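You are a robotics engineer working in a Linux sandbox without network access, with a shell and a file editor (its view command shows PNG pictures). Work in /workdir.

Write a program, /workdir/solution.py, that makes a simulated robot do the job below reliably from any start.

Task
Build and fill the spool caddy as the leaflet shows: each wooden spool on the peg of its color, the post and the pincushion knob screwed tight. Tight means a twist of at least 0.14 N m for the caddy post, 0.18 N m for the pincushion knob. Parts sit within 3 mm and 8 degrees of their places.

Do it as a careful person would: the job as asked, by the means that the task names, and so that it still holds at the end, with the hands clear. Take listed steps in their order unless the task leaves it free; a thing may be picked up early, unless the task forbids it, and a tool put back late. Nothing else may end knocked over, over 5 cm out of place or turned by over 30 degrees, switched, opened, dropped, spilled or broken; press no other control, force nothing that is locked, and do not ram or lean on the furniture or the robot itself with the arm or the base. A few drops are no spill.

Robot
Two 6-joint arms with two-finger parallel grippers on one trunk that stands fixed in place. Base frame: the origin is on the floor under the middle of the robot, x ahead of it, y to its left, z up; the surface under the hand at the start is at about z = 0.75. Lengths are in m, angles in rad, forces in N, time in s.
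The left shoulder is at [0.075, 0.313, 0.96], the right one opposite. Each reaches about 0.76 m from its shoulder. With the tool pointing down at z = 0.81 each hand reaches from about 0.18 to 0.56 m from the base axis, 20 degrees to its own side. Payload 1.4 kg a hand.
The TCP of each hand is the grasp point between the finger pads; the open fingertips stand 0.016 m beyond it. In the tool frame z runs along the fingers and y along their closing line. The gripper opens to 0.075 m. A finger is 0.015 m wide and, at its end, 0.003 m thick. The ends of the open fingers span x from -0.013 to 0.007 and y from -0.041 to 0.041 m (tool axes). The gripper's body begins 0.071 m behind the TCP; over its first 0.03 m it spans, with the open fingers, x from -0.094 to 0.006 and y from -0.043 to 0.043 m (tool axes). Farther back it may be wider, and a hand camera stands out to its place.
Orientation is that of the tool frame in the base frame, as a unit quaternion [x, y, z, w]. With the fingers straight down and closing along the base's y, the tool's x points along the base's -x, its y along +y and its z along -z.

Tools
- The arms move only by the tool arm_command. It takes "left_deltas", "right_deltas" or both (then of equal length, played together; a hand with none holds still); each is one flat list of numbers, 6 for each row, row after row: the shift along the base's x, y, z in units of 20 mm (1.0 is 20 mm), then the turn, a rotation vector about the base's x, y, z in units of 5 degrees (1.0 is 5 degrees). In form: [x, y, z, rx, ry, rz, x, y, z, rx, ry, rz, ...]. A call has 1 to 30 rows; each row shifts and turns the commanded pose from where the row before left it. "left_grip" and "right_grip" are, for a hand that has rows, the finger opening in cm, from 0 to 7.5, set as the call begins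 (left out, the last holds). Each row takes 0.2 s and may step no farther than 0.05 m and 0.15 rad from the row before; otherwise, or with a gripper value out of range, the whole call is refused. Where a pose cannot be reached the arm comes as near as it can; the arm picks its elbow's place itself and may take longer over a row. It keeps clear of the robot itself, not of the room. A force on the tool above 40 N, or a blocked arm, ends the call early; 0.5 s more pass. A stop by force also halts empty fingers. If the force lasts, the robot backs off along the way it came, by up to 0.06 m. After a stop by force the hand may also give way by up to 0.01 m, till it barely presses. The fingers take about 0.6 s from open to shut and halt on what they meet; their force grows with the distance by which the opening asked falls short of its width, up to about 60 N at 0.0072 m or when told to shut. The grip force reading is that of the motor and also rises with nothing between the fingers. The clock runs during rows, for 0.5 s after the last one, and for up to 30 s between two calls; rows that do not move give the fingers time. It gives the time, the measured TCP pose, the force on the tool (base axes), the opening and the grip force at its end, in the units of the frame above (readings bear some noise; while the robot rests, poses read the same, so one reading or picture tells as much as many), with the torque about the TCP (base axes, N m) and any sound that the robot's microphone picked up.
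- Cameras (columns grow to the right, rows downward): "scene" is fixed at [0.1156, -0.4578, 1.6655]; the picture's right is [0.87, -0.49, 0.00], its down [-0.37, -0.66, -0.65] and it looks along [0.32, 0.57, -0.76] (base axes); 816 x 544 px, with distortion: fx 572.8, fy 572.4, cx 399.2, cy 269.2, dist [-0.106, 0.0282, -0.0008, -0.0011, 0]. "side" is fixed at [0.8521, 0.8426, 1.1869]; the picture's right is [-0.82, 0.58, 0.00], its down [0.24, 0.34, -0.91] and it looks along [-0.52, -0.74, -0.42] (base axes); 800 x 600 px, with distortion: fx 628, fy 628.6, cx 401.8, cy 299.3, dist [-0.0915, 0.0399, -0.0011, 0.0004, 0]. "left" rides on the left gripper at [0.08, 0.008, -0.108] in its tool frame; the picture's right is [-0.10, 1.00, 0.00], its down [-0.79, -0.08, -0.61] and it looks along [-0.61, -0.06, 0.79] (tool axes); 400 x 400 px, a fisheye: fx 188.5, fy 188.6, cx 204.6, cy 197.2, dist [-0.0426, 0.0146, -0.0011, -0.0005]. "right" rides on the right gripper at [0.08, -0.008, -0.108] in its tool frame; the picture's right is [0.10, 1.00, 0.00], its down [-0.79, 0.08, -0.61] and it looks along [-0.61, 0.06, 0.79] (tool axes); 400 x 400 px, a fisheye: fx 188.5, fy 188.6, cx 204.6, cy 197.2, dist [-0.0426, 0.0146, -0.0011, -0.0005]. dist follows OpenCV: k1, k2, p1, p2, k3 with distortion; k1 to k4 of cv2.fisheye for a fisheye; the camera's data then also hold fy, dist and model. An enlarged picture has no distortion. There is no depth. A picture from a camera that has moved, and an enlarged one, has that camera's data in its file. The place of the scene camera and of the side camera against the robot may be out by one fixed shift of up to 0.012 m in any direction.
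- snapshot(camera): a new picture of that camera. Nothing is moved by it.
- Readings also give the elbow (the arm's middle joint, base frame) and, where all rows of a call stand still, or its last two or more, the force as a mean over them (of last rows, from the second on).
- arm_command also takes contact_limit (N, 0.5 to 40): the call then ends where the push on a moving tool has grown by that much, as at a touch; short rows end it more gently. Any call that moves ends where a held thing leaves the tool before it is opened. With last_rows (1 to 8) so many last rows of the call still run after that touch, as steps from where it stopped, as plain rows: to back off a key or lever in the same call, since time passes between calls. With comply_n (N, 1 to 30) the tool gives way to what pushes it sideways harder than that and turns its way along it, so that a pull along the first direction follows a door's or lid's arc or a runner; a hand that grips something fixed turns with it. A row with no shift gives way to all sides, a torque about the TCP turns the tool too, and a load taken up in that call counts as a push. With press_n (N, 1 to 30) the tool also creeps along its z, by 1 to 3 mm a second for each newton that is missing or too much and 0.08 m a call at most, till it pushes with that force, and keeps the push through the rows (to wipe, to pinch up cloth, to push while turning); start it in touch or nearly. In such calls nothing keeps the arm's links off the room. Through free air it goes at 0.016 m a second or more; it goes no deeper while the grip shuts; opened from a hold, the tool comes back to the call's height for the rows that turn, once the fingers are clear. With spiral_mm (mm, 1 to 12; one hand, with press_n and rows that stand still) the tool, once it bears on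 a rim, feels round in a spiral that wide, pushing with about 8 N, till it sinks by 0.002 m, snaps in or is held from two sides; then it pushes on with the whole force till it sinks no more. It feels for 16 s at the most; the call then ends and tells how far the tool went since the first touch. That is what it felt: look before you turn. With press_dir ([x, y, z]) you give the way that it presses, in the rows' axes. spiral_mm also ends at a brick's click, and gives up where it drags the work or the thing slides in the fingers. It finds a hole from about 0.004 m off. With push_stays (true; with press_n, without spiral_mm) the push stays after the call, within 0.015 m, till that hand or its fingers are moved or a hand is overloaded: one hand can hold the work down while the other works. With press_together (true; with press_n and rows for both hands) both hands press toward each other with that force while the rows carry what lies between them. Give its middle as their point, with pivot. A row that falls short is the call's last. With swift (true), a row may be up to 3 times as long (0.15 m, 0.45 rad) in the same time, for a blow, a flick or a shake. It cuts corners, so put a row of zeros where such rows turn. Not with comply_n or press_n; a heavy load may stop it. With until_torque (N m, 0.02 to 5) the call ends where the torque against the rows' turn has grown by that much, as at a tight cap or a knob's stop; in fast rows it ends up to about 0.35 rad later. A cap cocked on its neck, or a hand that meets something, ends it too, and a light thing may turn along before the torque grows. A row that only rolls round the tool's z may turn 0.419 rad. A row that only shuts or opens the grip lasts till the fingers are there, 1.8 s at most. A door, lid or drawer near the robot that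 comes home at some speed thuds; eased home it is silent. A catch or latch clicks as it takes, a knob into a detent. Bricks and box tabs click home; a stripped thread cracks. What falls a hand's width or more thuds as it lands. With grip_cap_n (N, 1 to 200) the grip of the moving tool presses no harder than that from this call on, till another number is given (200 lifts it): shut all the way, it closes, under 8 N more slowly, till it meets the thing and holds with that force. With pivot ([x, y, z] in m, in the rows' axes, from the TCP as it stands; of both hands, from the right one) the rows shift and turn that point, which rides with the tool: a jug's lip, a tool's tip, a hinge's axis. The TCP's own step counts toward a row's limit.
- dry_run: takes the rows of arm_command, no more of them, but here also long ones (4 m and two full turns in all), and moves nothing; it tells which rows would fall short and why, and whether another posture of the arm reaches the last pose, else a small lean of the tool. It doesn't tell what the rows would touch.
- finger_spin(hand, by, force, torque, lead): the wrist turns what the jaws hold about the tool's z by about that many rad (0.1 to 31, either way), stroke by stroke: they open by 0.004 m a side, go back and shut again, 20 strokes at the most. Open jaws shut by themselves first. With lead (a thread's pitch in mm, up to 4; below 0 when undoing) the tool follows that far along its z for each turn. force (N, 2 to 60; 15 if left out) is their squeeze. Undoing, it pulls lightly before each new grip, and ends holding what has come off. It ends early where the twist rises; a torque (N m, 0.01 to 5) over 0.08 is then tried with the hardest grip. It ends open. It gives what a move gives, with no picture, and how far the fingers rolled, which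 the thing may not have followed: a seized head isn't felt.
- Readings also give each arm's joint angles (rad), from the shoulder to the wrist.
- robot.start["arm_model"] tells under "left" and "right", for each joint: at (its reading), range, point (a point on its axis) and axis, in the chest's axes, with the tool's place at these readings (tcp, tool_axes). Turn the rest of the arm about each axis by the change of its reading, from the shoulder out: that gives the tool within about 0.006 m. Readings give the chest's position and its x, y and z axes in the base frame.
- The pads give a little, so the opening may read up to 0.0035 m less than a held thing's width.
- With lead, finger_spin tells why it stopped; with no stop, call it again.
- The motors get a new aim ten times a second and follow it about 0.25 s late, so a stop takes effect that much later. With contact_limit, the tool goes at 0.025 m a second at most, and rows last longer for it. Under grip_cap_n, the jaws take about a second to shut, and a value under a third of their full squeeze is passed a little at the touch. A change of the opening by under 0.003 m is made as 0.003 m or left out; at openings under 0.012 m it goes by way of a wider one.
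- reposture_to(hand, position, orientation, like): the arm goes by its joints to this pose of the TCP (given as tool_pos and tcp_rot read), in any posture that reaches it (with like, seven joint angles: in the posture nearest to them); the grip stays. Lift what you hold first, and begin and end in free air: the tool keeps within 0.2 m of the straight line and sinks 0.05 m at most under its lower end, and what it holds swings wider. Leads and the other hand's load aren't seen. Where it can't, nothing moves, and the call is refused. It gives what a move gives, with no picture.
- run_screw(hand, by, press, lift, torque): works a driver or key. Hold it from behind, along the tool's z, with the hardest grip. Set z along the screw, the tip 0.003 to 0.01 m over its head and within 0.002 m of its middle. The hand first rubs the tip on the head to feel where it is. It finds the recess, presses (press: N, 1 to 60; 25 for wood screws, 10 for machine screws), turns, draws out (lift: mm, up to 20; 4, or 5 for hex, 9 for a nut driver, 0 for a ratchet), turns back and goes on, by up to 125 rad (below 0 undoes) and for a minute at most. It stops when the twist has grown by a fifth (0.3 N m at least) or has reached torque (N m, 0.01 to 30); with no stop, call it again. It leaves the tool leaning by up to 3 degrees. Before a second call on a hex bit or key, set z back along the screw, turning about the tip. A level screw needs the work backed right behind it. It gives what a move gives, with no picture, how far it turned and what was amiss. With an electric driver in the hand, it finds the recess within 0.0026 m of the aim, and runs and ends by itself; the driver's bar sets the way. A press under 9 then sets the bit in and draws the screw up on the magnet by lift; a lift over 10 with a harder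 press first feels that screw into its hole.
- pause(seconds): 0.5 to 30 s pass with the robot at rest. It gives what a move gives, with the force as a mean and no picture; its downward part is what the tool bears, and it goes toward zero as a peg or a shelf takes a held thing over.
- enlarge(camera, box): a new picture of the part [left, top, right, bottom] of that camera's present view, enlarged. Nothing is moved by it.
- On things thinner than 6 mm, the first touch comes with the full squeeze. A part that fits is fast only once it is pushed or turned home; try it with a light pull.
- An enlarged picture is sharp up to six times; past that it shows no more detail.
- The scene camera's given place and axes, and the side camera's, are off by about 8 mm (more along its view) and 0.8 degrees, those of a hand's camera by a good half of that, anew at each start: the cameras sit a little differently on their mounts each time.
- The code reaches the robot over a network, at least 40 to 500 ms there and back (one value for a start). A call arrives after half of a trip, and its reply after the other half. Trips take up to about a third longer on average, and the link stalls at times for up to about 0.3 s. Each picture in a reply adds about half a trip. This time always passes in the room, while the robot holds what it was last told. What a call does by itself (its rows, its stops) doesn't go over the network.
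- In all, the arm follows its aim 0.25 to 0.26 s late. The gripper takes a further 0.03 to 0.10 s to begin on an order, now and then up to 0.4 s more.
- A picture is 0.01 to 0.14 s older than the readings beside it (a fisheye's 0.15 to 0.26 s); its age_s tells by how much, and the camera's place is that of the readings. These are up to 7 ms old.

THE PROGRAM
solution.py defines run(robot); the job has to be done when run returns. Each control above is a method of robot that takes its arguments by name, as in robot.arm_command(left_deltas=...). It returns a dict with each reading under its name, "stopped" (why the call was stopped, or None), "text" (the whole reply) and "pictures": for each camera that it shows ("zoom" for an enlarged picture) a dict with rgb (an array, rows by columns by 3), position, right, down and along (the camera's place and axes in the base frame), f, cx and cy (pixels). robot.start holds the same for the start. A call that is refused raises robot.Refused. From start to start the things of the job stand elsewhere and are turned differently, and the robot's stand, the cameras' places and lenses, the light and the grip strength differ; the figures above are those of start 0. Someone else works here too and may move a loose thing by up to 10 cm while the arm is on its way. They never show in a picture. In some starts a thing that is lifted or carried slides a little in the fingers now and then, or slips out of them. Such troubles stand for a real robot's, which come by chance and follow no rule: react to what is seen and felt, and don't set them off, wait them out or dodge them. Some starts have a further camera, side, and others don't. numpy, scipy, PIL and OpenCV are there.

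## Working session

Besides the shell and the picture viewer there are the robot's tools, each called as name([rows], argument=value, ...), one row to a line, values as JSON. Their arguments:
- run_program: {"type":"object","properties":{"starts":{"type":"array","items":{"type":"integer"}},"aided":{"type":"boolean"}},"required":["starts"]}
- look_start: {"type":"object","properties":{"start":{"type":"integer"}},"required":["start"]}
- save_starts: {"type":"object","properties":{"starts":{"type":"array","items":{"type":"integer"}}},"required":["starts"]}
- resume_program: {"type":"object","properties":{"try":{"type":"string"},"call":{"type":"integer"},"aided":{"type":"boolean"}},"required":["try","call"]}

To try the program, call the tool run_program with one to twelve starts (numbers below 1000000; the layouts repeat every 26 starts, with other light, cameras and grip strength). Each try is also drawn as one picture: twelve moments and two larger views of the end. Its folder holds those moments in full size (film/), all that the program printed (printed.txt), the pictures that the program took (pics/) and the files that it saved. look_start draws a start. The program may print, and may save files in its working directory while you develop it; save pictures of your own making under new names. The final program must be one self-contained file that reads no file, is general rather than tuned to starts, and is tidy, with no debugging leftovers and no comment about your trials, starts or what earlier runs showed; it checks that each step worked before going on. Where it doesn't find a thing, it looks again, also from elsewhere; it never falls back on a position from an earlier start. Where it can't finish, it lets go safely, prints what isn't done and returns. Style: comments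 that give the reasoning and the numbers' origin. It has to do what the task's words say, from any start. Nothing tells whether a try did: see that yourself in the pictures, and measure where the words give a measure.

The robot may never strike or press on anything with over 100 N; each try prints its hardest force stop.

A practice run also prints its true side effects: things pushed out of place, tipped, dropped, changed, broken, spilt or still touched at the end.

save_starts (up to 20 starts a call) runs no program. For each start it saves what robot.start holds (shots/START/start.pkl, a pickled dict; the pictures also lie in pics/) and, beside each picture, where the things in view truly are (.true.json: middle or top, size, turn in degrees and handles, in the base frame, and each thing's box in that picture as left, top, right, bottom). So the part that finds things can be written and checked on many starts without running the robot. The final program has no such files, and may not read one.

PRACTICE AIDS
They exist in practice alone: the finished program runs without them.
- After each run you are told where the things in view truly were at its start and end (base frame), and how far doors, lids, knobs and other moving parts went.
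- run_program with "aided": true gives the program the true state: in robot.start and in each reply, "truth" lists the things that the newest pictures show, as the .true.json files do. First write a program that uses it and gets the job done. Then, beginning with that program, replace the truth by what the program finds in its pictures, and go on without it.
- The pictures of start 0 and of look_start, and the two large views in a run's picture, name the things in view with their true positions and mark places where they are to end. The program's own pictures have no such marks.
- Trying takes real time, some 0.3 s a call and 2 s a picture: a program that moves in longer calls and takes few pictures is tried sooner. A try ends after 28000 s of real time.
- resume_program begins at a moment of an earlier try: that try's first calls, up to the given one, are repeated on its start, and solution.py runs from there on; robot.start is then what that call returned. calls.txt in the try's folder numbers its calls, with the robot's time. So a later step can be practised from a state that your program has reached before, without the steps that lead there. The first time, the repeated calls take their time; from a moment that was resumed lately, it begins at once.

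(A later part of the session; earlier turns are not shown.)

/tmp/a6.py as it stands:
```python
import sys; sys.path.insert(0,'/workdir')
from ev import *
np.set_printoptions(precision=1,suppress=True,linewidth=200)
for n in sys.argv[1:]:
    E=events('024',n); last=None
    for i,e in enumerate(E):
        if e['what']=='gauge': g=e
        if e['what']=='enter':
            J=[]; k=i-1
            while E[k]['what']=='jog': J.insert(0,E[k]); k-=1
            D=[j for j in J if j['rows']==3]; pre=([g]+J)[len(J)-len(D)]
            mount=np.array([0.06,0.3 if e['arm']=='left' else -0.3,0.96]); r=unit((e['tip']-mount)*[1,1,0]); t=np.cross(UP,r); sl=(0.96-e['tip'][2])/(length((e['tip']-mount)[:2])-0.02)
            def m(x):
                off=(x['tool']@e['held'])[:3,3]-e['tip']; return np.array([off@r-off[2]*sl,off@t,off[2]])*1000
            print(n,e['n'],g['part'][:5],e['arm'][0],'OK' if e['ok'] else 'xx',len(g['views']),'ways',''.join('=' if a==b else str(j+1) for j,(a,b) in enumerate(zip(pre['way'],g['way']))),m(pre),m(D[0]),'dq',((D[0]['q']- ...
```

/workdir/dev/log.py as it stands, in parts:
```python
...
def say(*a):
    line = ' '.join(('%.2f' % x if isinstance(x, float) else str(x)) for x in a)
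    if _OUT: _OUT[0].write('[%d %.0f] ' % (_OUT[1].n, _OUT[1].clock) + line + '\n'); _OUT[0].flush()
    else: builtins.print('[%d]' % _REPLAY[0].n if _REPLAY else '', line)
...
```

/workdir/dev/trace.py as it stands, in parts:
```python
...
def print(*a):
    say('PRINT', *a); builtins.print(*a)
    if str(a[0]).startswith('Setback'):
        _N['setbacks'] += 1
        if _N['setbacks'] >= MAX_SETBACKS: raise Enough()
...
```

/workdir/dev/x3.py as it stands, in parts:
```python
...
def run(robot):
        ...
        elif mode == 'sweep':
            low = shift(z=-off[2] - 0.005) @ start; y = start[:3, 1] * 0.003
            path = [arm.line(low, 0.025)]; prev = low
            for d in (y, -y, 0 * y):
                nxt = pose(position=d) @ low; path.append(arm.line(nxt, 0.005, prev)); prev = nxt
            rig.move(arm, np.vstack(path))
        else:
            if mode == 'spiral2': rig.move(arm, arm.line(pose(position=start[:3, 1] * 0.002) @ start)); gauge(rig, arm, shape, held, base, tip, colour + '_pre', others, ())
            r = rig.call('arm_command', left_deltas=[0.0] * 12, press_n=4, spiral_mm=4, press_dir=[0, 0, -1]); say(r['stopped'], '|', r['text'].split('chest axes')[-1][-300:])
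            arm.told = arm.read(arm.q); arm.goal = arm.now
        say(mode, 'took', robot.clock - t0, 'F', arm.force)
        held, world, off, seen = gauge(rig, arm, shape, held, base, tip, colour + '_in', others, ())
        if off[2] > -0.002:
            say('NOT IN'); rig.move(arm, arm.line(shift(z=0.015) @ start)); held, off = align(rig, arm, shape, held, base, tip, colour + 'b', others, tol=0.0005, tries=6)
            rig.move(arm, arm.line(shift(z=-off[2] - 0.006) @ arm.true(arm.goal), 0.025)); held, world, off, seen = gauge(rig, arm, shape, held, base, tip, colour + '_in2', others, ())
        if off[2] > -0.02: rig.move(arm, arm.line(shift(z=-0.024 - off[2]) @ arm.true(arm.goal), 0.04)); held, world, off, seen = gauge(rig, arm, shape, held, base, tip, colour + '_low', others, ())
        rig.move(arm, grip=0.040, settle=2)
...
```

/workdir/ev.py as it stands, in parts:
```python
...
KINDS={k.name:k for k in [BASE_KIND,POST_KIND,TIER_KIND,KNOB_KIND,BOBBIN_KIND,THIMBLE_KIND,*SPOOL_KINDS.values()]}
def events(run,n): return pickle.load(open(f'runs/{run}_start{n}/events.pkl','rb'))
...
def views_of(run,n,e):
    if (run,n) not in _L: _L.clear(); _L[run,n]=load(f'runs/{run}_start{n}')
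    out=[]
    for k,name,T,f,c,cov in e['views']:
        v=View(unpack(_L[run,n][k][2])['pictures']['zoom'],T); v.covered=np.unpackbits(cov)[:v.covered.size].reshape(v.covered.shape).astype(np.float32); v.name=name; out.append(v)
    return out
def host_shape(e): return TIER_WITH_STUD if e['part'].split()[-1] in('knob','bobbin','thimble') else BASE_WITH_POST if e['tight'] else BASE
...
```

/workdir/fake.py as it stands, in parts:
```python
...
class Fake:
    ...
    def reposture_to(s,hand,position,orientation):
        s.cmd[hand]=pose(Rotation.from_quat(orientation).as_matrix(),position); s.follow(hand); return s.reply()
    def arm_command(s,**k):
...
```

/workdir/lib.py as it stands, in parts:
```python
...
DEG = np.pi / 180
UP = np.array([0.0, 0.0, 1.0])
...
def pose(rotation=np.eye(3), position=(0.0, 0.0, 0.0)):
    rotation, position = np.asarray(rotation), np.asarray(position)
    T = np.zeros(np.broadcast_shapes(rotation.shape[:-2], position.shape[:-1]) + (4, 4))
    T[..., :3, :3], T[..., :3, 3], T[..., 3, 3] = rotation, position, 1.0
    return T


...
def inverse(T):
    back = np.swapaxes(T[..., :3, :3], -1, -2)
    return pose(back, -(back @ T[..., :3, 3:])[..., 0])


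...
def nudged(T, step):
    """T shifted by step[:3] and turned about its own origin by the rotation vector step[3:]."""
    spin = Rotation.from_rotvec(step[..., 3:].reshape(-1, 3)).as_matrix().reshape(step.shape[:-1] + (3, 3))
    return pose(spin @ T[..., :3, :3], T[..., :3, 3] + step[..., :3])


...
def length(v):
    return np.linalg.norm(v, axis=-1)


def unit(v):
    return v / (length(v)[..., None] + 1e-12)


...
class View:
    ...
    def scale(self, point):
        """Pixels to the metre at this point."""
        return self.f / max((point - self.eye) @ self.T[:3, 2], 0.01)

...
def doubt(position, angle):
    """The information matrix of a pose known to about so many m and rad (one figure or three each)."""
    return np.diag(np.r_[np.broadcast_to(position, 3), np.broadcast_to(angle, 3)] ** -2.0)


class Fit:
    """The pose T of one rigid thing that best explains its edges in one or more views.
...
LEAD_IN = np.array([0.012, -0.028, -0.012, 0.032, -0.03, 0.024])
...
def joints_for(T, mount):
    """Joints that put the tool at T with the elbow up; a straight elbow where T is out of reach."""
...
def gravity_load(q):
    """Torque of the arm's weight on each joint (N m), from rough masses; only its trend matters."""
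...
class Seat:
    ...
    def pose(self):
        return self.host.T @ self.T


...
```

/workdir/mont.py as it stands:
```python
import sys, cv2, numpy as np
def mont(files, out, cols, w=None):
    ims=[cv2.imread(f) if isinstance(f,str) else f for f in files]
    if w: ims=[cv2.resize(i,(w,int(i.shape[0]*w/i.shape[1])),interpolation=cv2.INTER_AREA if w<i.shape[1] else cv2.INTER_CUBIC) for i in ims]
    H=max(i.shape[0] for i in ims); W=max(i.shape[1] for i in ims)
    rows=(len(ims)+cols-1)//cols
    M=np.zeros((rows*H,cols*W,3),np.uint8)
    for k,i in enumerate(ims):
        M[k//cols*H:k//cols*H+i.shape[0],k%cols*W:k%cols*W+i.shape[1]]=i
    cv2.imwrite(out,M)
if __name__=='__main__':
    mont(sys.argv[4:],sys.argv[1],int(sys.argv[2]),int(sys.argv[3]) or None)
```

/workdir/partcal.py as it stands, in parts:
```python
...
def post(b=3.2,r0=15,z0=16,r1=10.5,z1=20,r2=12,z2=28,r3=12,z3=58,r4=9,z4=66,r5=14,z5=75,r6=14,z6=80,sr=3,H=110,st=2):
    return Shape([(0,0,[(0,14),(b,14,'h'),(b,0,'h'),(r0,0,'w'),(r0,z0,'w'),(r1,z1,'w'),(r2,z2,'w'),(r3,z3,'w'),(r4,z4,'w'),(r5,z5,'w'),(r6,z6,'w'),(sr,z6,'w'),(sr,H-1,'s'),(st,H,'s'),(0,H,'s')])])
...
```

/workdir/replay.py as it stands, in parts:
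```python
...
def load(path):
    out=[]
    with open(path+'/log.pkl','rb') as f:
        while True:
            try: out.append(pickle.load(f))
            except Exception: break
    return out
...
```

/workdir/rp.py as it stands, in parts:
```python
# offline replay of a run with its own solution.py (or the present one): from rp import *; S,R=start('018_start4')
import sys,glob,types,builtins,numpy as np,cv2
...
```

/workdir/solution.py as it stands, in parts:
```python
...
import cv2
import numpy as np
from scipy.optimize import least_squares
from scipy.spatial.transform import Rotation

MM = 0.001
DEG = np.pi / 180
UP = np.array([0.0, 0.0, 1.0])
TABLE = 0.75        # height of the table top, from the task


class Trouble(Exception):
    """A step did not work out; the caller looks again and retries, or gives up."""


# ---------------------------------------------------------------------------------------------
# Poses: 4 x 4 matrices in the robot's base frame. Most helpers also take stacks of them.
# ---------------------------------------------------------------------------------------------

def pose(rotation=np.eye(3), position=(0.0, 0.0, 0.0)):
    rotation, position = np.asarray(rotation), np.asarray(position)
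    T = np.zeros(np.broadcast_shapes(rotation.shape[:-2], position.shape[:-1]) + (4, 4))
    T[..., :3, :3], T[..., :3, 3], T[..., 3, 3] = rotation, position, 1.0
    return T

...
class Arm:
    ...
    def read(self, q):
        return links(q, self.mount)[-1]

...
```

```bash
cd /workdir; cat > /tmp/a11.py <<'EOF'
import sys,pickle,numpy as np
sys.path.insert(0,'/workdir')
from lib import *
from replay import load
np.set_printoptions(precision=1,suppress=True,linewidth=200)
for n,a,lo,hi in (13,'left',140,204),(12,'left',130,215),(0,'left',165,240):
    L=load(f'/workdir/runs/024_start{n}')
    R=[np.reshape(k[a+'_deltas'],(-1,6)) for name,k,r in L[lo:hi] if a+'_deltas' in k]
    A=np.vstack(R)
    print(n,len(A),'round2',(A.round(2)-A).sum(0)[:3]*20,'round3',(A.round(3)-A).sum(0)[:3]*20,'max',np.abs(A).max(0),length(A[:,:3]).max(),length(A[:,3:]).max())
    print('   clip1',(np.clip(A,-1,1)-A).sum(0)*[20,20,20,5,5,5], 'small',[ (A*(length(A[:,:3])<t)[:,None]).sum(0)[:3]*20 for t in (0.01,0.03,0.1)])
    if n==13:
        np.set_printoptions(precision=3); print(R[3]); print(R[4]);np.set_printoptions(precision=1)
EOF
OMP_NUM_THREADS=1 python3 /tmp/a11.py
```

```text
13 551 round2 [1.7 4.4 8.7] round3 [ 0.  -0.4  0.2] max [1.3 0.7 1.6 0.5 1.2 1.3] 1.813751680255453 1.4345841885429267
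   clip1 [   5.7    0.  -121.3    0.     7.7  -10. ] small [array([0., 0., 0.]), array([ -8.3, -77.7,  -7.7]), array([ 4.4, 29.2, 17.4])]
[[-0.696 -0.151 -0.654 -0.254  0.782 -0.078]
 [ 0.     0.     0.     0.     0.     0.   ]
 [ 0.485  0.416  0.885 -0.196 -0.568 -1.241]
 [-0.042  0.037 -0.009 -0.035 -0.037 -1.247]
 [-0.037  0.038 -0.008 -0.037 -0.037 -1.242]
 [-0.032  0.038 -0.007 -0.039 -0.038 -1.237]
 [-0.027  0.038 -0.005 -0.041 -0.038 -1.233]
 [-0.021  0.038 -0.003 -0.044 -0.039 -1.228]
 [-0.016  0.037 -0.001 -0.047 -0.039 -1.224]
 [-0.009  0.036  0.002 -0.049 -0.041 -1.221]
 [-0.003  0.035  0.004 -0.052 -0.042 -1.217]
 [ 0.004  0.033  0.007 -0.054 -0.044 -1.214]
 [-0.034  0.04  -0.554 -0.002  0.324 -1.211]
 [ 0.017  0.029  0.013 -0.099 -0.04  -1.207]
 [ 0.023  0.028  0.015 -0.099 -0.043 -1.205]
 [ 0.029  0.025  0.018 -0.098 -0.046 -1.203]
 [ 0.035  0.023  0.019 -0.097 -0.049 -1.202]
 [ 0.041  0.021  0.021 -0.095 -0.052 -1.201]
 [ 0.046  0.018  0.021 -0.092 -0.055 -1.2  ]
 [ 0.05   0.015  0.021 -0.09  -0.058 -1.199]
 [ 0.     0.     0.     0.     0.     0.   ]
 [ 0.863 -0.197  1.583 -0.265 -1.154 -0.04 ]]
[[ 0.  0.  0.  0. -0.  0.]
 [ 0.  0.  0.  0.  0.  0.]]
12 593 round2 [ 4.1  2.4 -2.7] round3 [-0.   0.3  0.5] max [1.  0.5 1.6 0.5 1.3 1.4] 1.9005133516059056 1.634860648292267
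   clip1 [   0.1    0.  -149.5    0.    14.2  -31.7] small [array([0., 0., 0.]), array([ -3.9, -77.9, -21.6]), array([16.2, 29.5, 30.1])]
0 578 round2 [-4.4 -1.8 -4.7] round3 [ 0.7 -0.  -0.7] max [1.4 1.7 1.8 0.6 1.4 1.3] 2.116186923790542 1.5945314567181934
   clip1 [   5.3  -71.6 -171.2    0.     8.8   -8.3] small [array([-0.,  0., -0.]), array([-0.,  0., -0.]), array([18.1, 17. , 13.3])]
```

```bash
cd /workdir; cat > /tmp/a12.py <<'EOF'
import sys,pickle,numpy as np,re
sys.path.insert(0,'/workdir')
tot={True:[0,0],False:[0,0]}
for n in [0,1,2,3,4,5,7,8,11,12,13,15]:
    C=pickle.load(open(f'/workdir/runs/024_start{n}/cmds.pkl','rb')); armof={e['n']:e['arm'][0] for e in C}
    def last(k):
        while k not in armof: k-=1
        return armof[k]
    dirty={'l':False,'r':False}; out=[]; syncs=[(e['n'],e['arm'][0]) for e in C if e['name']!='arm_command']; part=''
    for line in open(f'/workdir/runs/024_start{n}/say.txt'):
        m=re.match(r'\[(\d+) \d+\] +(\w+) (\S+)',line)
        if not m: continue
        k=int(m[1])-1
        while syncs and syncs[0][0]<=k: dirty[syncs.pop(0)[1]]=False
        if m[2]=='plan': part=m[3][:3]
        if m[2]=='stroke': dirty[last(k)]=True
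        if m[2]=='enter':
            a=last(k); ok=m[3]=='OK'; tot[dirty[a]][ok]+=1; out.append(part+(a.upper() if dirty[a] else a)+('+' if ok else '-'))
    print(n,' '.join(out))
print(tot)
EOF
python3 /tmp/a12.py; cat /tmp/o1 /tmp/o2; ls exp dev
```

```text
0 posl+ redL+ whiL- whiL- whiL- whiL- whiL- whiL- whiL- whiL- whiL- whiL- whiL- tier+ knor+ knoL+
1 grel+ yell+
2 posl- posl- posl+ greL+ bluL+ tieL+ knor- knor- knor- knor- knoL+ knor+
3 posl+ redL+ whiL- whiL- whiL- whiL- whiL- whiL- whiL+ tiel+ knol- knol+ knol- knol- knol+
4 posl- posl+ greL- greL+ bluL- bluL- bluL- bluL- blur+ tier- tier+ knor- knor+ knoL- knoL- knoL- knoL- knor- knor+ knoL- knoL+ bobr+ bobr- bobr+
5 posl+ purL+ blur+ tier- tier- tier- tier+ knor- knor+ knoL+ knoL+ knoL- knoL+ bobr- bobr- bobr+
7 posl+ whiL+ purL- purL- purL- purL+ tieL- tieL+ knor- knor- knoL+ knoL+
8 posl- posl+ greL+ bluL- blur+ tier+ knoL- knoL+
11 posl+ yelL+ oraL+ tier- tier+ knor- knor- knor+ knoL+
12 posl+ greL+ yelL+ tieL+ knoL+
13 posl+ greL- greL+ bluL- bluL- bluL- bluL- bluL- bluL- blur+ tieL+
15 posl+ greL+ yelL+ tieL+ knor+
{True: [41, 33], False: [26, 35]}
0 537 811
3 421 653
end of log at 785
8 497 785
1 126 366
13 441 688
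12 370 773
4 565 821
dev:
log.py
opt.py
trace.py
x1.py
x10.py
x11.py
x2.py
x3.py
x3lib.py
x4.py
x5.py
x6.py
x7.py
x8.py
x9.py

exp:
arm.py
common.py
e1.py
e2.py
e3.py
e4.py
kin.py
vis.py
```

```bash
cd /workdir; sleep 120; cat /tmp/o1 /tmp/o2 | tr '\n' ';'; echo; OMP_NUM_THREADS=1 python3 /tmp/a6.py 4 5 8 2 | grep -v " l .*ways" ;  OMP_NUM_THREADS=1 python3 /tmp/a6.py 4 5 8 2 | grep caddy
```

```text
0 537 811;3 421 653;end of log at 785;8 497 785;end of log at 816;5 533 816;1 126 366;13 441 688;12 370 773;4 565 821;
4 404 blue  r OK 4 ways ==3=== [-0.4 -0.1  8.1] [ 0.8  1.  -6.5] dq [ 1 29  2 -7  5  1] sl 0.32
4 443 upper r xx 4 ways ====== [ 0.  -0.2  4.7] [ 0.2  0.4 -0.3] dq [ 0 10  0 -1  3  0] sl 0.15
4 460 upper r OK 4 ways ==3=== [-0.4 -0.2  7.9] [-0.6  0.6 -2.1] dq [ 0 18  1  1  3  0] sl 0.15
4 492 pincu r xx 4 ways ==3=== [-0.3 -0.2  7.9] [ 0.8 -0.5 -0.6] dq [-1 18  0 -6  1  0] sl 0.15
4 512 pincu r OK 4 ways ====== [-0.5  0.2  7.1] [ 0.   0.2 -1.3] dq [-1 17 -1 -1  4  1] sl 0.15
4 645 pincu r xx 3 ways ====== [0.2 0.1 8. ] [ 0.7 -0.   0. ] dq [ 0 17 -4  2  0  0] sl 0.15
4 655 pincu r OK 3 ways =====6 [-0.5  0.3  6.2] [-0.   1.1 -4.2] dq [ 1 21 -3  1  3  0] sl 0.15
4 776 bobbi r OK 2 ways ====== [ 0.2 -0.2  5.1] [-0.1  0.2 -7.3] dq [ 3 25  1  1 -5  2] sl 0.18
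4 803 bobbi r xx 2 ways ====56 [ 0.1 -0.1  5.5] [ 0.4 -0.  -1.9] dq [ 0 17 -5  4  0 -3] sl 0.17
4 814 bobbi r OK 2 ways ====56 [-0.1  0.3  8.4] [-0.1  1.  -8.3] dq [-1 35 -3  3  6 -1] sl 0.17
5 363 blue  r OK 4 ways ==3=== [-0.4  0.   9.4] [ 0.8  1.1 -6.6] dq [ 1 31 -5  0  1  1] sl 0.28
5 408 upper r xx 3 ways ==3=== [-0.4  0.3 15.4] [-0.2 -0.1 -1.6] dq [-1 27  2 -2  2  0] sl 0.13
5 432 upper r xx 3 ways ==3==6 [ 2.4 -0.4 18.4] [ 1.7 -0.2 -0.8] dq [ 1 29  4  1  2 -2] sl 0.13
5 454 upper r xx 3 ways ==3=== [ 0.3  0.  11.1] [-0.1  0.2 -1.9] dq [ 1 17  9 -5 -1 -1] sl 0.13
5 476 upper r OK 3 ways ==3==6 [-0.3  0.8 13. ] [-1.1  0.6 -7.1] dq [-1 27 11 -4  4 -1] sl 0.13
5 510 pincu r xx 1 ways ==3=== [-0.2 -0.2  8.3] [ 0.   0.1 -1.2] dq [-1 18 -5  4  3  1] sl 0.13
5 527 pincu r OK 1 ways =====6 [-0.5 -0.2  7.3] [-0.1 -0.2 -5.2] dq [ 1 20  2 -3 -2 -2] sl 0.13
5 772 bobbi r xx 1 ways ==3=== [-0.   0.3 10.2] [-0.2 -0.3 -2.8] dq [-1 23  2  0  0  1] sl 0.16
5 782 bobbi r xx 1 ways ==3==6 [ 0.3 -0.   6.3] [ 0.1 -0.1 -1.7] dq [ 0 13  2  0 -1  0] sl 0.16
5 792 bobbi r OK 1 ways =23==6 [-0.  -0.3  0.8] [-0.1 -0.1 -5.6] dq [ 1 15 -1  1  0 -2] sl 0.16
8 432 blue  r OK 4 ways ====== [-0.1  0.4 11.1] [ 1.4  0.9 -5. ] dq [ 1 30 -8 -1 -2  2] sl 0.26
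8 465 upper r OK 3 ways ==3=== [-0.7  0.3 17.8] [ 0.2  0.4 -7. ] dq [  0  43 -11   7   2   1] sl 0.13
4 129 caddy l xx 4 ways ====== [-0.8 -0.   7.3] [-0.1 -0.1  0.6] dq [ 0 14  0 -3 -1  0] sl 0.34
4 144 caddy l OK 4 ways ====== [-0.1 -0.   8.7] [ 1.8  1.3 -4.9] dq [ 0 29  0 -9  5  2] sl 0.34
5 219 caddy l OK 4 ways ==3=== [ 0.2 -0.   9.8] [ 1.1  0.6 -4.9] dq [ 0 29  1 -6  2  0] sl 0.34
8 162 caddy l xx 4 ways ====== [-0.6  0.2  7.4] [ 0.8  0.5 -2.5] dq [ -1  26  -1 -12   3   0] sl 0.35
8 176 caddy l OK 4 ways ====== [0.1 0.2 7.6] [ 1.3  1.1 -4.2] dq [  1  31   2 -18   0   2] sl 0.35Traceback (most recent call last):
  File "/tmp/a6.py", line 5, in <module>
    E=events('024',n); last=None
  File "/workdir/ev.py", line 9, in events
    def events(run,n): return pickle.load(open(f'runs/{run}_start{n}/events.pkl','rb'))
                                          ~~~~^^^^^^^^^^^^^^^^^^^^^^^^^^^^^^^^^^^^^^^^
FileNotFoundError: [Errno 2] No such file or directory: 'runs/024_start2/events.pkl'
Traceback (most recent call last):
  File "/tmp/a6.py", line 5, in <module>
    E=events('024',n); last=None
  File "/workdir/ev.py", line 9, in events
    def events(run,n): return pickle.load(open(f'runs/{run}_start{n}/events.pkl','rb'))
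                                          ~~~~^^^^^^^^^^^^^^^^^^^^^^^^^^^^^^^^^^^^^^^^
FileNotFoundError: [Errno 2] No such file or directory: 'runs/024_start2/events.pkl'
```

```bash
cd /workdir; grep -n "def register" -A22 src/35_finding.py; grep -n "def refit" -A16 src/35_finding.py; cat > /tmp/a13.py <<'EOF'
import sys; sys.path.insert(0,'/workdir')
from ev import *
np.set_printoptions(precision=1,suppress=True,linewidth=200)
for n in sys.argv[1:]:
    E=events('024',n)
    for i,e in enumerate(E):
        if e['what']=='gauge': g=e
        if e['what']=='enter':
            V=views_of('024',n,g); kind=KINDS[g['part']]; hs=host_shape(g)
            T=g['host0']@inverse(g['host'])@g['T']; around=[(KINDS[k].shape,X) for k,X in g['others'] if not(g['tight'] and k=='caddy post')]+[(hs,g['host0'])]
            r=unit((T[:3,3]-V[0].eye)*[1,1,0]); R=np.array([r,np.cross(UP,r),UP]); s=''
            for sub in [[0]]+[[0,k] for k in range(1,len(V))]:
                f=Fit([(V[k],kind.shape) for k in sub],T,doubt(0.003,0.06),around,reaches=(4,3,2,2)); C=R@np.linalg.inv(f.information)[:3,:3]@R.T
                s+=' | %s %4.1f~%.1f'%(V[sub[-1]].name[:2],(R@(f.T-T)[:3,3])[0]*1000,np.sqrt(C[0,0])*1000)
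                if len(sub)==1: s+=' (%.1f px/mm)'%(V[0].scale(T[:3,3])/1000)
            print(n,e['n'],g['part'][:5],'OK' if e['ok'] else 'xx',s)
EOF
OMP_NUM_THREADS=1 python3 /tmp/a13.py 4 5 8
```

```text
176:def register(view, shape, T, radius, others=()):
177-    """Corrects the view's pose so that it shows the shape at T. Gives that correction, or None if it is not there."""
178-    before = view.T
179-    view.T = T @ inverse(slide(view, shape, T, radius, others)[0]) @ view.T
180-    fit = Fit([(view, shape)], T, doubt(0.005, (0.012, 0.012, 0.03)), others)
181-    view.T = T @ inverse(fit.T) @ view.T
182-    return view.T @ inverse(before) if fit.support > 0.35 and fit.seen > 50 else None
127:def refit(view, kind, T, radius, others=(), shade=0.0):
128-    """The fit of a part that is known to within radius, or None. shade is the share of its edges that may be too dark."""
129-    T, _ = slide(view, kind.shape, T, radius, others)
130-    fit = Fit([(view, kind.shape)], T, doubt(0.006, 0.1), others)
131-    return fit if fit.support > (1 - shade) * kind.support and fit.seen > 15 and coloured(view, kind.shape, fit.T, [kind.colour], others) else None
132-
133-
134-def best_fit(*fits):
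135-    return max(filter(None, fits), key=lambda fit: fit.support, default=None)
136-
137-
138-def recognise(view, kind, near, radius, others=()):
139-    """The fit of a part that stands, lies or leans with its middle within radius of near, or None."""
140-    shape = kind.shape
141-
142-    def tried(middle, heading, tilt, radius):
143-        T, agreement = slide(view, shape, shape.placed(middle, heading, tilt), radius, others, stride=4)
--
166:def refit_held(view, kind, T, tool, others=()):
167-    """The fit of a held part, or None. It may have slid in the fingers, or swung about the line between them."""
168-    fits = [refit(view, kind, T, 5 * MM, others, HAND_SHADE)]
169-    if not fits[0] or fits[0].support < kind.support + 0.15:
170-        swung = tool @ PAD @ turn(1, np.arange(-90, 91, 7.5) * DEG) @ inverse(tool @ PAD) @ T
171-        T, _ = max((slide(view, kind.shape, T, 0.012, others, stride=3) for T in swung), key=lambda trial: trial[1])
172-        fits.append(refit(view, kind, T, 2 * MM, others, HAND_SHADE))
173-    return best_fit(*fits)
174-
175-
176-def register(view, shape, T, radius, others=()):
177-    """Corrects the view's pose so that it shows the shape at T. Gives that correction, or None if it is not there."""
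178-    before = view.T
179-    view.T = T @ inverse(slide(view, shape, T, radius, others)[0]) @ view.T
180-    fit = Fit([(view, shape)], T, doubt(0.005, (0.012, 0.012, 0.03)), others)
181-    view.T = T @ inverse(fit.T) @ view.T
182-    return view.T @ inverse(before) if fit.support > 0.35 and fit.seen > 50 else None
4 129 caddy xx  | le  0.6~0.6 (2.0 px/mm) | sc -0.0~0.1 | ri  0.6~0.3 | si  0.0~0.1
4 144 caddy OK  | le  0.3~0.6 (2.0 px/mm) | sc -0.1~0.1 | ri -0.0~0.3 | si  0.0~0.1
4 244 green xx  | le  0.9~0.3 (3.1 px/mm) | sc -0.1~0.1 | ri  0.4~0.2 | si  0.0~0.1
4 260 green OK  | le  0.9~0.3 (3.2 px/mm) | sc -0.1~0.1 | ri  0.5~0.2 | si  0.0~0.1
4 305 blue  xx  | le  0.4~0.4 (2.2 px/mm) | sc -0.1~0.1 | ri  0.2~0.2 | si  0.0~0.1
4 320 blue  xx  | le  0.6~0.4 (2.2 px/mm) | sc  0.3~0.1 | ri  0.2~0.2 | si -0.1~0.1
4 338 blue  xx  | le  0.5~0.4 (2.2 px/mm) | sc -0.1~0.1 | ri  0.2~0.2 | si  0.1~0.1
4 354 blue  xx  | le  0.1~0.4 (2.3 px/mm) | sc -0.1~0.1 | ri  0.1~0.2 | si  0.0~0.1
4 404 blue  OK  | ri -0.0~0.2 (3.6 px/mm) | sc -0.1~0.1 | le -0.0~0.2 | si  0.2~0.1
4 443 upper xx  | ri -0.4~0.3 (1.7 px/mm) | sc -0.0~0.1 | le -0.2~0.1 | si -0.4~0.2
4 460 upper OK  | ri -0.2~0.3 (1.7 px/mm) | sc -0.0~0.1 | le -0.1~0.1 | si -0.1~0.2
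4 492 pincu xx  | ri -0.7~0.5 (2.8 px/mm) | sc  0.2~0.1 | le -0.2~0.2 | si -0.7~0.3
4 512 pincu OK  | ri -0.6~0.4 (2.8 px/mm) | sc  0.3~0.1 | le -0.4~0.2 | si -1.0~0.4
4 554 pincu xx  | le -0.8~0.4 (3.0 px/mm) | sc  0.0~0.1 | si  0.0~0.1
4 567 pincu xx  | le -0.4~0.4 (3.0 px/mm) | sc  0.1~0.1 | si -0.0~0.1
4 581 pincu xx  | le -0.7~0.4 (3.0 px/mm) | sc  0.1~0.1 | si -0.0~0.1
4 597 pincu xx  | le -0.5~0.4 (3.0 px/mm) | sc  0.1~0.1 | si -0.0~0.1
4 645 pincu xx  | ri -1.0~0.4 (3.1 px/mm) | sc -0.1~0.1 | si -0.7~0.2
4 655 pincu OK  | ri -0.6~0.3 (3.1 px/mm) | sc -0.0~0.1 | si -0.3~0.3
4 729 pincu xx  | le -0.4~0.4 (2.9 px/mm) | sc  0.1~0.1 | ri -0.2~0.3 | si -0.2~0.1
4 741 pincu OK  | le -0.5~0.4 (2.9 px/mm) | sc  0.1~0.1 | ri -0.2~0.3 | si -0.2~0.2
4 776 bobbi OK  | ri -0.2~0.6 (4.8 px/mm) | si -0.0~0.2
4 803 bobbi xx  | ri -0.7~0.6 (4.5 px/mm) | si  0.0~0.3
4 814 bobbi OK  | ri -1.0~0.6 (4.5 px/mm) | si  0.0~0.3
5 219 caddy OK  | le  0.6~0.6 (2.0 px/mm) | sc  0.0~0.1 | ri  0.5~0.3 | si  0.2~0.3
5 333 purpl OK  | le  0.7~0.5 (1.9 px/mm) | sc  0.1~0.1 | si -0.0~0.3
5 363 blue  OK  | ri -0.3~0.3 (3.2 px/mm) | sc  0.0~0.1 | le -0.1~0.2 | si -0.1~0.1
5 408 upper xx  | ri  0.6~0.3 (1.7 px/mm) | sc -0.0~0.0 | si  0.0~0.1
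5 432 upper xx  | ri  0.5~0.3 (1.7 px/mm) | sc  0.0~0.1 | si -0.0~0.1
5 454 upper xx  | ri  0.6~0.3 (1.7 px/mm) | sc -0.0~0.1 | si  0.0~0.1
5 476 upper OK  | ri  0.5~0.4 (1.7 px/mm) | sc  0.0~0.1 | si -0.1~0.1
5 510 pincu xx  | ri -0.0~0.4 (2.9 px/mm)
5 527 pincu OK  | ri -0.0~0.4 (3.0 px/mm)
5 565 pincu OK  | le -0.1~0.4 (3.0 px/mm) | sc  0.1~0.1 | si -0.2~0.2
5 634 pincu OK  | le -0.1~0.4 (2.9 px/mm) | ri -0.0~0.3
5 681 pincu xx  | le -0.7~0.4 (3.1 px/mm) | sc  0.0~0.1 | si -0.5~0.2
5 691 pincu OK  | le -0.4~0.4 (3.1 px/mm) | sc  0.0~0.1 | si -0.4~0.2
5 772 bobbi xx  | ri -0.0~0.5 (4.9 px/mm)
5 782 bobbi xx  | ri  0.0~0.5 (4.9 px/mm)
5 792 bobbi OK  | ri -0.0~0.6 (4.9 px/mm)
8 162 caddy xx  | le  0.5~1.0 (2.0 px/mm) | sc  0.0~0.1 | ri -0.1~0.3 | si  0.1~0.1
8 176 caddy OK  | le  0.7~1.0 (2.0 px/mm) | sc  0.0~0.1 | ri  0.0~0.3 | si  0.2~0.1
8 289 green OK  | le -0.3~0.3 (2.7 px/mm) | sc -0.0~0.1 | si  0.1~0.1
8 359 blue  xx  | le  1.2~0.5 (2.1 px/mm) | sc  0.1~0.1 | ri  0.1~0.4 | si  0.1~0.1
8 432 blue  OK  | ri -0.3~0.4 (2.5 px/mm) | sc -0.1~0.1 | le -0.1~0.3 | si  0.2~0.2
8 465 upper OK  | ri -0.1~0.5 (1.6 px/mm) | sc  0.1~0.1 | si  0.1~0.2
8 635 pincu xx  | le -0.8~0.3 (3.1 px/mm) | sc  0.0~0.1 | ri -0.6~0.3
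8 758 pincu OK  | le -0.7~0.4 (2.9 px/mm) | si  0.0~0.2
```

```bash
cd /workdir; python3 - <<'EOF'
import pickle,numpy as np
from replay import load
from scipy.spatial.transform import Rotation
L=load('runs/024_start13')
calls=[L[i][1] for i in (148,149,150,151)]
print([{k:(len(v)//6 if isinstance(v,list) else v) for k,v in c.items()} for c in calls], sum(np.reshape(c['left_deltas'],(-1,6)).sum(0) for c in calls))
C=pickle.load(open('runs/024_start13/cmds.pkl','rb')); e=[e for e in C if e['n']==146][0]; T=e['told']
src=f'''
import numpy as np
CALLS={calls!r}
POS={T[:3,3].tolist()!r}; QUAT={Rotation.from_matrix(T[:3,:3]).as_quat().tolist()!r}
def run(robot):
    def show(tag,r): print(tag,'%.1f'%r['clock'],np.round((np.array(r['left_tool_pos'])-POS)*1000,1),r['stopped'])
    def cycle(tag,grip,extra=0):
        for c in CALLS:
            c=dict(c); c['left_deltas']=c['left_deltas']+[0.0]*6*extra
            if not grip: c.pop('left_grip',None)
            r=robot.arm_command(**c)
        show(tag,r); return r
    def sync(r):
        r=robot.reposture_to(hand='left',position=POS,orientation=QUAT,like=r['left_joint angles']); show('sync',r); return r
    show('start',robot.start)
    for i in range(7): r=cycle('free',False)
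    sync(r)
    for i in range(7): r=cycle('free+settle',False,2)
    sync(r)
    for i in range(6): r=cycle('grip+settle',True,2)
    r=sync(r); print(r['text'][:300])
    r=cycle('free',False)
'''
open('solution.py','w').write(src)
EOF
head -c 600 runs/024_start13/calls.txt; sed -n 146,150p runs/024_start13/calls.txt | cut -c1-120
```

```text
[{'left_deltas': 2, 'left_grip': 1.8800000000000003}, {'left_deltas': 22}, {'left_deltas': 2, 'left_grip': 4.8}, {'left_deltas': 20}] [ 0.00000000e+00 -1.11022302e-16  0.00000000e+00 -1.19031917e+00
 -1.90489328e-01  6.34063617e-02]
1 0.9 s reposture_to
2 1.7 s reposture_to
3 4.6 s arm_command
4 7.4 s arm_command
5 7.5 s enlarge
6 7.9 s enlarge
7 8.3 s enlarge
8 8.7 s enlarge
9 8.9 s enlarge
10 9.2 s enlarge
11 9.3 s enlarge
12 9.6 s enlarge
13 9.8 s enlarge
14 10.2 s enlarge
15 15.1 s arm_command
16 15.2 s enlarge
17 18.9 s arm_command
18 18.9 s enlarge
19 19.1 s enlarge
20 22.8 s arm_command
21 22.9 s enlarge
22 27.9 s arm_command
23 28.0 s enlarge
24 28.2 s enlarge
25 34.3 s arm_command
26 34.4 s enlarge
27 37.8 s arm_command
28 37.9 s enlarge
29 38.1 s enlarge
30 42.3 s arm_command
31 42.4 s enlarge
32 46.5 s arm_comm146 205.2 s arm_command
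147 205.3 s enlarge
148 207.9 s arm_command
149 213.0 s arm_command
150 214.2 s arm_command
```

resume_program(try="024_start13", call=146, aided=true)

```text
start 13: the program ran to its end; ended at 478 s after 87 calls; force stops 0; side effects: none; picture: runs/025_start13/film.png
truly, at the start (base frame, m): caddy base middle [0.541, 0.189, 0.775], turned -90.0 degrees; green wooden spool middle [0.472, 0.538, 0.764], turned 0.0 degrees; white wooden spool middle [0.469, 0.428, 0.779], turned -28.0 degrees; red wooden spool middle [0.39, 0.297, 0.77], turned -17.0 degrees; purple wooden spool middle [0.532, 0.477, 0.779], turned -178.0 degrees; yellow wooden spool middle [0.533, 0.417, 0.779], turned -178.0 degrees; blue wooden spool middle [0.406, 0.116, 0.77], turned -110.0 degrees; orange wooden spool middle [0.725, 0.485, 0.77], turned -21.0 degrees; upper caddy tier middle [0.562, -0.005, 0.769], turned 118.0 degrees; pink-wound steel bobbin middle [0.511, -0.135, 0.765], turned 70.0 degrees; pink-wound steel bobbin middle [0.463, -0.149, 0.765], turned -77.0 degrees; pink-wound steel bobbin middle [0.37, 0.066, 0.756], turned -76.0 degrees; brass thimble middle [0.514, -0.203, 0.761], turned -179.0 degrees; caddy post middle [0.576, 0.324, 0.771], turned -161.0 degrees; pincushion knob middle [0.752, -0.11, 0.772], turned -59.0 degrees; spool board middle [0.533, 0.417, 0.754], turned -88.0 degrees
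truly, at the end (base frame, m): caddy base middle [0.542, 0.191, 0.775], turned -91.0 degrees; green wooden spool middle [0.472, 0.538, 0.764], turned 0.0 degrees; white wooden spool middle [0.469, 0.428, 0.779], turned -28.0 degrees; red wooden spool middle [0.39, 0.297, 0.77], turned -17.0 degrees; purple wooden spool middle [0.532, 0.477, 0.779], turned -178.0 degrees; yellow wooden spool middle [0.533, 0.417, 0.779], turned -178.0 degrees; blue wooden spool middle [0.406, 0.116, 0.77], turned -110.0 degrees; orange wooden spool middle [0.725, 0.485, 0.77], turned -21.0 degrees; upper caddy tier middle [0.562, -0.005, 0.769], turned 118.0 degrees; pink-wound steel bobbin middle [0.511, -0.135, 0.765], turned 70.0 degrees; pink-wound steel bobbin middle [0.463, -0.149, 0.765], turned -77.0 degrees; pink-wound steel bobbin middle [0.37, 0.066, 0.756], turned -76.0 degrees; brass thimble middle [0.514, -0.203, 0.761], turned -179.0 degrees; caddy post middle [0.542, 0.191, 0.826], turned 20.0 degrees; pincushion knob middle [0.752, -0.11, 0.772], turned -59.0 degrees; spool caddy leaflet middle [0.764, 0.18, 0.883], turned -88.0 degrees
start 205.2 [1.5 1.1 4.9] None
free 217.0 [0.4 1.3 4.4] None
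free 228.7 [1.1 2.4 4.4] None
free 240.4 [0.7 2.5 3.9] None
free 252.1 [1.7 2.9 3.8] None
free 263.8 [2.1 3.2 3.5] None
free 275.5 [1.4 4.3 2.6] None
free 287.3 [2.5 4.3 3.4] None
sync 288.1 [-0.2  1.8  3.5] None
free+settle 301.4 [-1.   1.6  6. ] None
free+settle 314.8 [-0.8  0.7  4.7] None
free+settle 328.1 [0.1 2.6 5.3] None
free+settle 341.6 [0.1 1.5 4.7] None
free+settle 354.9 [0.3 2.7 4.1] None
free+settle 368.2 [1.  3.6 3.1] None
free+settle 381.6 [2.7 1.6 4.6] None
sync 382.4 [2.7 0.4 4.7] None
grip+settle 396.1 [-0.5  1.1  5.6] None
grip+settle 410.2 [-0.4  0.8  5.4] None
grip+settle 423.9 [0.5 1.4 5.5] None
grip+settle 437.7 [0.3 2.7 4.3] None
grip+settle 451.4 [0.  3.  4.1] None
grip+settle 465.1 [0.3 3.  4.4] None
sync 465.9 [0.4 2.7 4.5] None
clock: 465.9
left_tool_pos: [0.5395, 0.1858, 0.8523]
left_tcp_rot: [-0.409, 0.879, 0.102, 0.224]
left_force: [-9.6, 3.6, -0.2]
left_moment: [-0.04, -0.08, -0.07]
left_opening: 0.0484
left_finger_force: 0.0
left_joint angles: [0.309, 0.82, 0.0, 1.183, 0.934, 2.026, 1.134]
left_elbow: [0.263, 0.235, 1
free 477.6 [ 0.1 -0.3  5.5] None
```

```bash
cd /workdir; cat > /tmp/a14.py <<'EOF'
import numpy as np,re
exec(open('/workdir/solution.py').read().split('def run')[0])
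A=np.vstack([np.reshape(c['left_deltas'],(-1,6)) for c in CALLS])
np.set_printoptions(precision=2,suppress=True,linewidth=200)
S=lambda B:(B-A).sum(0)[:3]*20
print('want ~ +0.3 +0.5 -0.3')
for d in 1,2,3: print('round',d,S(A.round(d)),'trunc',S(np.trunc(A*10**d)/10**d),'floor',S(np.floor(A*10**d)/10**d))
for d in 3,4: print('round m',d,S((A*0.02).round(d)/0.02))
for t in 0.005,0.01,0.02,0.025,0.03,0.04,0.05: print('dead',t,S(A*(np.abs(A)>t)),S(A*(np.linalg.norm(A[:,:3],axis=1)>t)[:,None]))
print(A[26:,:].round(3))
EOF
python3 /tmp/a14.py; head -c 1500 runs/025_start13/calls.txt | tail -3; ls runs/025_start13
```

```text
want ~ +0.3 +0.5 -0.3
round 1 [ 4. -4. -2.] trunc [0. 0. 0.] floor [-40. -40. -50.]
round 2 [0.2 0.4 0.8] trunc [ 0.2 -0.2  0.8] floor [-3.8 -4.2 -4.2]
round 3 [ 0.   -0.04  0.02] trunc [0.02 0.06 0.12] floor [-0.38 -0.34 -0.38]
round m 3 [ 0.  5. -1.]
round m 4 [ 0.2  0.4 -0.2]
dead 0.005 [-0.09  0.    0.67] [0. 0. 0.]
dead 0.01 [-0.27  0.    1.13] [0. 0. 0.]
dead 0.02 [ 0.9   0.99 -0.18] [-0.45  0.88  0.02]
dead 0.025 [ 0.87  3.28 -1.44] [-0.76  2.18  0.11]
dead 0.03 [ 0.82  4.27 -1.44] [0.76 7.06 0.7 ]
dead 0.04 [ 2.79 -2.34 -1.44] [ 0.13  3.84 -0.13]
dead 0.05 [ 1.9  -3.14 -1.44] [ 0.12  0.59 -0.67]
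[[ 0.    0.    0.    0.    0.    0.  ]
 [-0.48 -0.27 -0.43  0.26  0.39  1.31]
 [-0.02 -0.02 -0.   -0.01  0.02  1.22]
 [-0.02 -0.02 -0.   -0.01  0.02  1.22]
 [-0.01 -0.02 -0.   -0.01  0.02  1.22]
 [-0.01 -0.02 -0.   -0.01  0.02  1.22]
 [-0.01 -0.03 -0.   -0.01  0.02  1.22]
 [-0.01 -0.03 -0.   -0.01  0.02  1.22]
 [-0.   -0.03 -0.   -0.01  0.02  1.22]
 [-0.03 -0.02 -0.58  0.1   0.38  1.22]
 [-0.   -0.03 -0.    0.03  0.01  1.22]
 [ 0.   -0.03 -0.    0.03  0.01  1.23]
 [ 0.   -0.03 -0.    0.03  0.01  1.23]
 [ 0.   -0.02 -0.    0.03  0.01  1.23]
 [ 0.01 -0.02 -0.    0.03  0.01  1.23]
 [ 0.01 -0.02 -0.    0.03  0.01  1.23]
 [ 0.01 -0.02 -0.    0.03  0.01  1.23]
 [ 0.01 -0.01 -0.    0.03  0.02  1.23]
 [ 0.01 -0.01  0.    0.03  0.02  1.23]
 [ 0.    0.    0.    0.    0.    0.  ]]
77 105.7 s enlarge
78 106.2 s enlarge
79 106.7 calls.txt
film
film.png
printed.txt
solution.py
```

```bash
cd /workdir; cat > /tmp/a15.py <<'EOF'
import sys,pickle,numpy as np
sys.path.insert(0,'/workdir')
from lib import *
from replay import load
FR=np.array([6,18,16,13.5,13,11])*1e-3
np.set_printoptions(precision=1,suppress=True,linewidth=200)
D={}
for n in 0,3,4,5,7,8,11,12,13:
    L=load(f'/workdir/runs/024_start{n}'); C=pickle.load(open(f'/workdir/runs/024_start{n}/cmds.pkl','rb'))
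    for a in 'left','right':
        D[n,a]=[(e,L[e['n']][1]) for e in C if e['arm']==a]
pickle.dump(D,open('/tmp/D.pkl','wb'))
EOF
cat > /tmp/a16.py <<'EOF'
import sys,pickle,numpy as np
sys.path.insert(0,'/workdir')
from lib import *
FR=np.array([6,18,16,13.5,13,11])*1e-3
np.set_printoptions(precision=1,suppress=True,linewidth=200)
D=pickle.load(open('/tmp/D.pkl','rb'))
def test(name,fs,fr,post=None):
    out=[]
    for (n,a),seq in D.items():
        mount=np.array([0.06,0.3 if a=='left' else -0.3,0.96]); res=[]
        for e,k in seq:
            if e['name']!='arm_command': p=e['told'][:3,3].copy(); R=Rotation.from_matrix(e['told'][:3,:3]); continue
            if e['stopped'] or e['text']: continue
            for row in np.reshape(k[a+'_deltas'],(-1,6)):
                p=p+fs(row[:3]*0.02); R=Rotation.from_rotvec(fr(row[3:]*5*DEG))*R
                if post: p,R=post(p,R)
            P=e['path']
            if len(P)>6 and np.abs(P[-1]-P[-3]).max()<1e-6 and (np.abs((P[-3]-P[-4])+LEAD_IN/3)<0.002).all():
                res.append(joints_for(pose(R.as_matrix(),p),mount)-e['q']+np.sign(LEAD_IN)*FR)
        if len(res)>12: out.append(np.array(res[9:])-np.median(res[:9],0))
    X=np.vstack(out)*1000; print(name,len(X),'mad',1.48*np.median(np.abs(X),0))
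I=lambda v:v
test('exact',I,I)
test('m4',lambda v:v.round(4),I)
test('abs m4',I,I,lambda p,R:(p.round(4),R))
test('m4 r4',lambda v:v.round(4),lambda v:v.round(4))
test('m4 r3',lambda v:v.round(4),lambda v:v.round(3))
test('m4 q4',lambda v:v.round(4),I,lambda p,R:(p,Rotation.from_quat(R.as_quat().round(4))))
test('m4 q3',lambda v:v.round(4),I,lambda p,R:(p,Rotation.from_quat(R.as_quat().round(3))))
EOF
export OMP_NUM_THREADS=1; python3 /tmp/a15.py; python3 /tmp/a16.py
```

```text
exact 689 mad [ 3.7  9.7 12.9 12.1  4.7  6.3]
m4 689 mad [ 2.2  8.   7.  10.8  5.2  4.8]
abs m4 689 mad [ 2.2  8.   7.  10.8  5.2  4.8]
m4 r4 689 mad [ 2.3  7.6  7.3 11.   5.4  4.5]
m4 r3 689 mad [ 6.5 16.  31.2 40.4 18.8 14.6]
m4 q4 689 mad [ 2.6  6.9  7.4 13.8  6.8  5.1]
m4 q3 689 mad [ 7.5 12.6 23.5 36.1 25.5 22.1]
```

```bash
cd /workdir; cat > /tmp/a17.py <<'EOF'
import sys,pickle,numpy as np
sys.path.insert(0,'/workdir')
from lib import *
np.set_printoptions(precision=1,suppress=True,linewidth=200)
D=pickle.load(open('/tmp/D.pkl','rb')); ALL={}
for (n,a),seq in D.items():
    mount=np.array([0.06,0.3 if a=='left' else -0.3,0.96]); out=[]; prev=None
    for e,k in seq:
        if e['name']!='arm_command': T=e['told'].copy(); prev=e['q']; continue
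        if e['stopped'] or e['text']: continue
        P=[T]
        for row in np.reshape(k[a+'_deltas'],(-1,6)): P.append(nudged(P[-1],(row*np.repeat([0.02,5*DEG],3)).round(4)))
        T=P[-1]; Q=e['path']
        arr=len(Q)>6 and np.abs(Q[-1]-Q[-3]).max()<1e-6 and (np.abs((Q[-3]-Q[-4])+LEAD_IN/3)<0.002).all()
        out.append(dict(n=e['n'],arr=arr,cmd=joints_for(np.array(P),mount),q=e['q'],q0=prev,load=gravity_load(e['q']),z=e['T'][2,3],F=e['F'])); prev=e['q']
    ALL[n,a]=out
pickle.dump(ALL,open('/tmp/ALL.pkl','wb'))
import cv2
ims=[]
for j in range(6):
    row=[]
    for what in 'load','q':
        im=np.full((260,330,3),255,np.uint8); cv2.line(im,(0,130),(330,130),(200,200,200))
        for y in 70,190: cv2.line(im,(0,y),(330,y),(230,230,230))
        xs=np.array([e[what][j] for o in ALL.values() for e in o if e['arr']]); lo,hi=xs.min(),xs.max()+1e-6
        for i,(key,o) in enumerate(ALL.items()):
            col=cv2.cvtColor(np.uint8([[[i*10,255,200]]]),cv2.COLOR_HSV2BGR)[0,0].tolist()
            for e in o:
                if e['arr']: cv2.circle(im,(int(5+320*(e[what][j]-lo)/(hi-lo)),int(130-3000*(e['cmd'][-1]-e['q'])[j])),1,col,-1)
        cv2.putText(im,'j%d %s %.1f..%.1f'%(j+1,what,lo,hi),(5,15),0,0.5,(0,0,0)); row.append(im)
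    ims.append(np.hstack(row))
cv2.imwrite('/workdir/v/lag.png',np.vstack([np.hstack(ims[i:i+2]) for i in (0,2,4)]))
EOF
OMP_NUM_THREADS=1 python3 /tmp/a17.py
```

```text
(no output)
```

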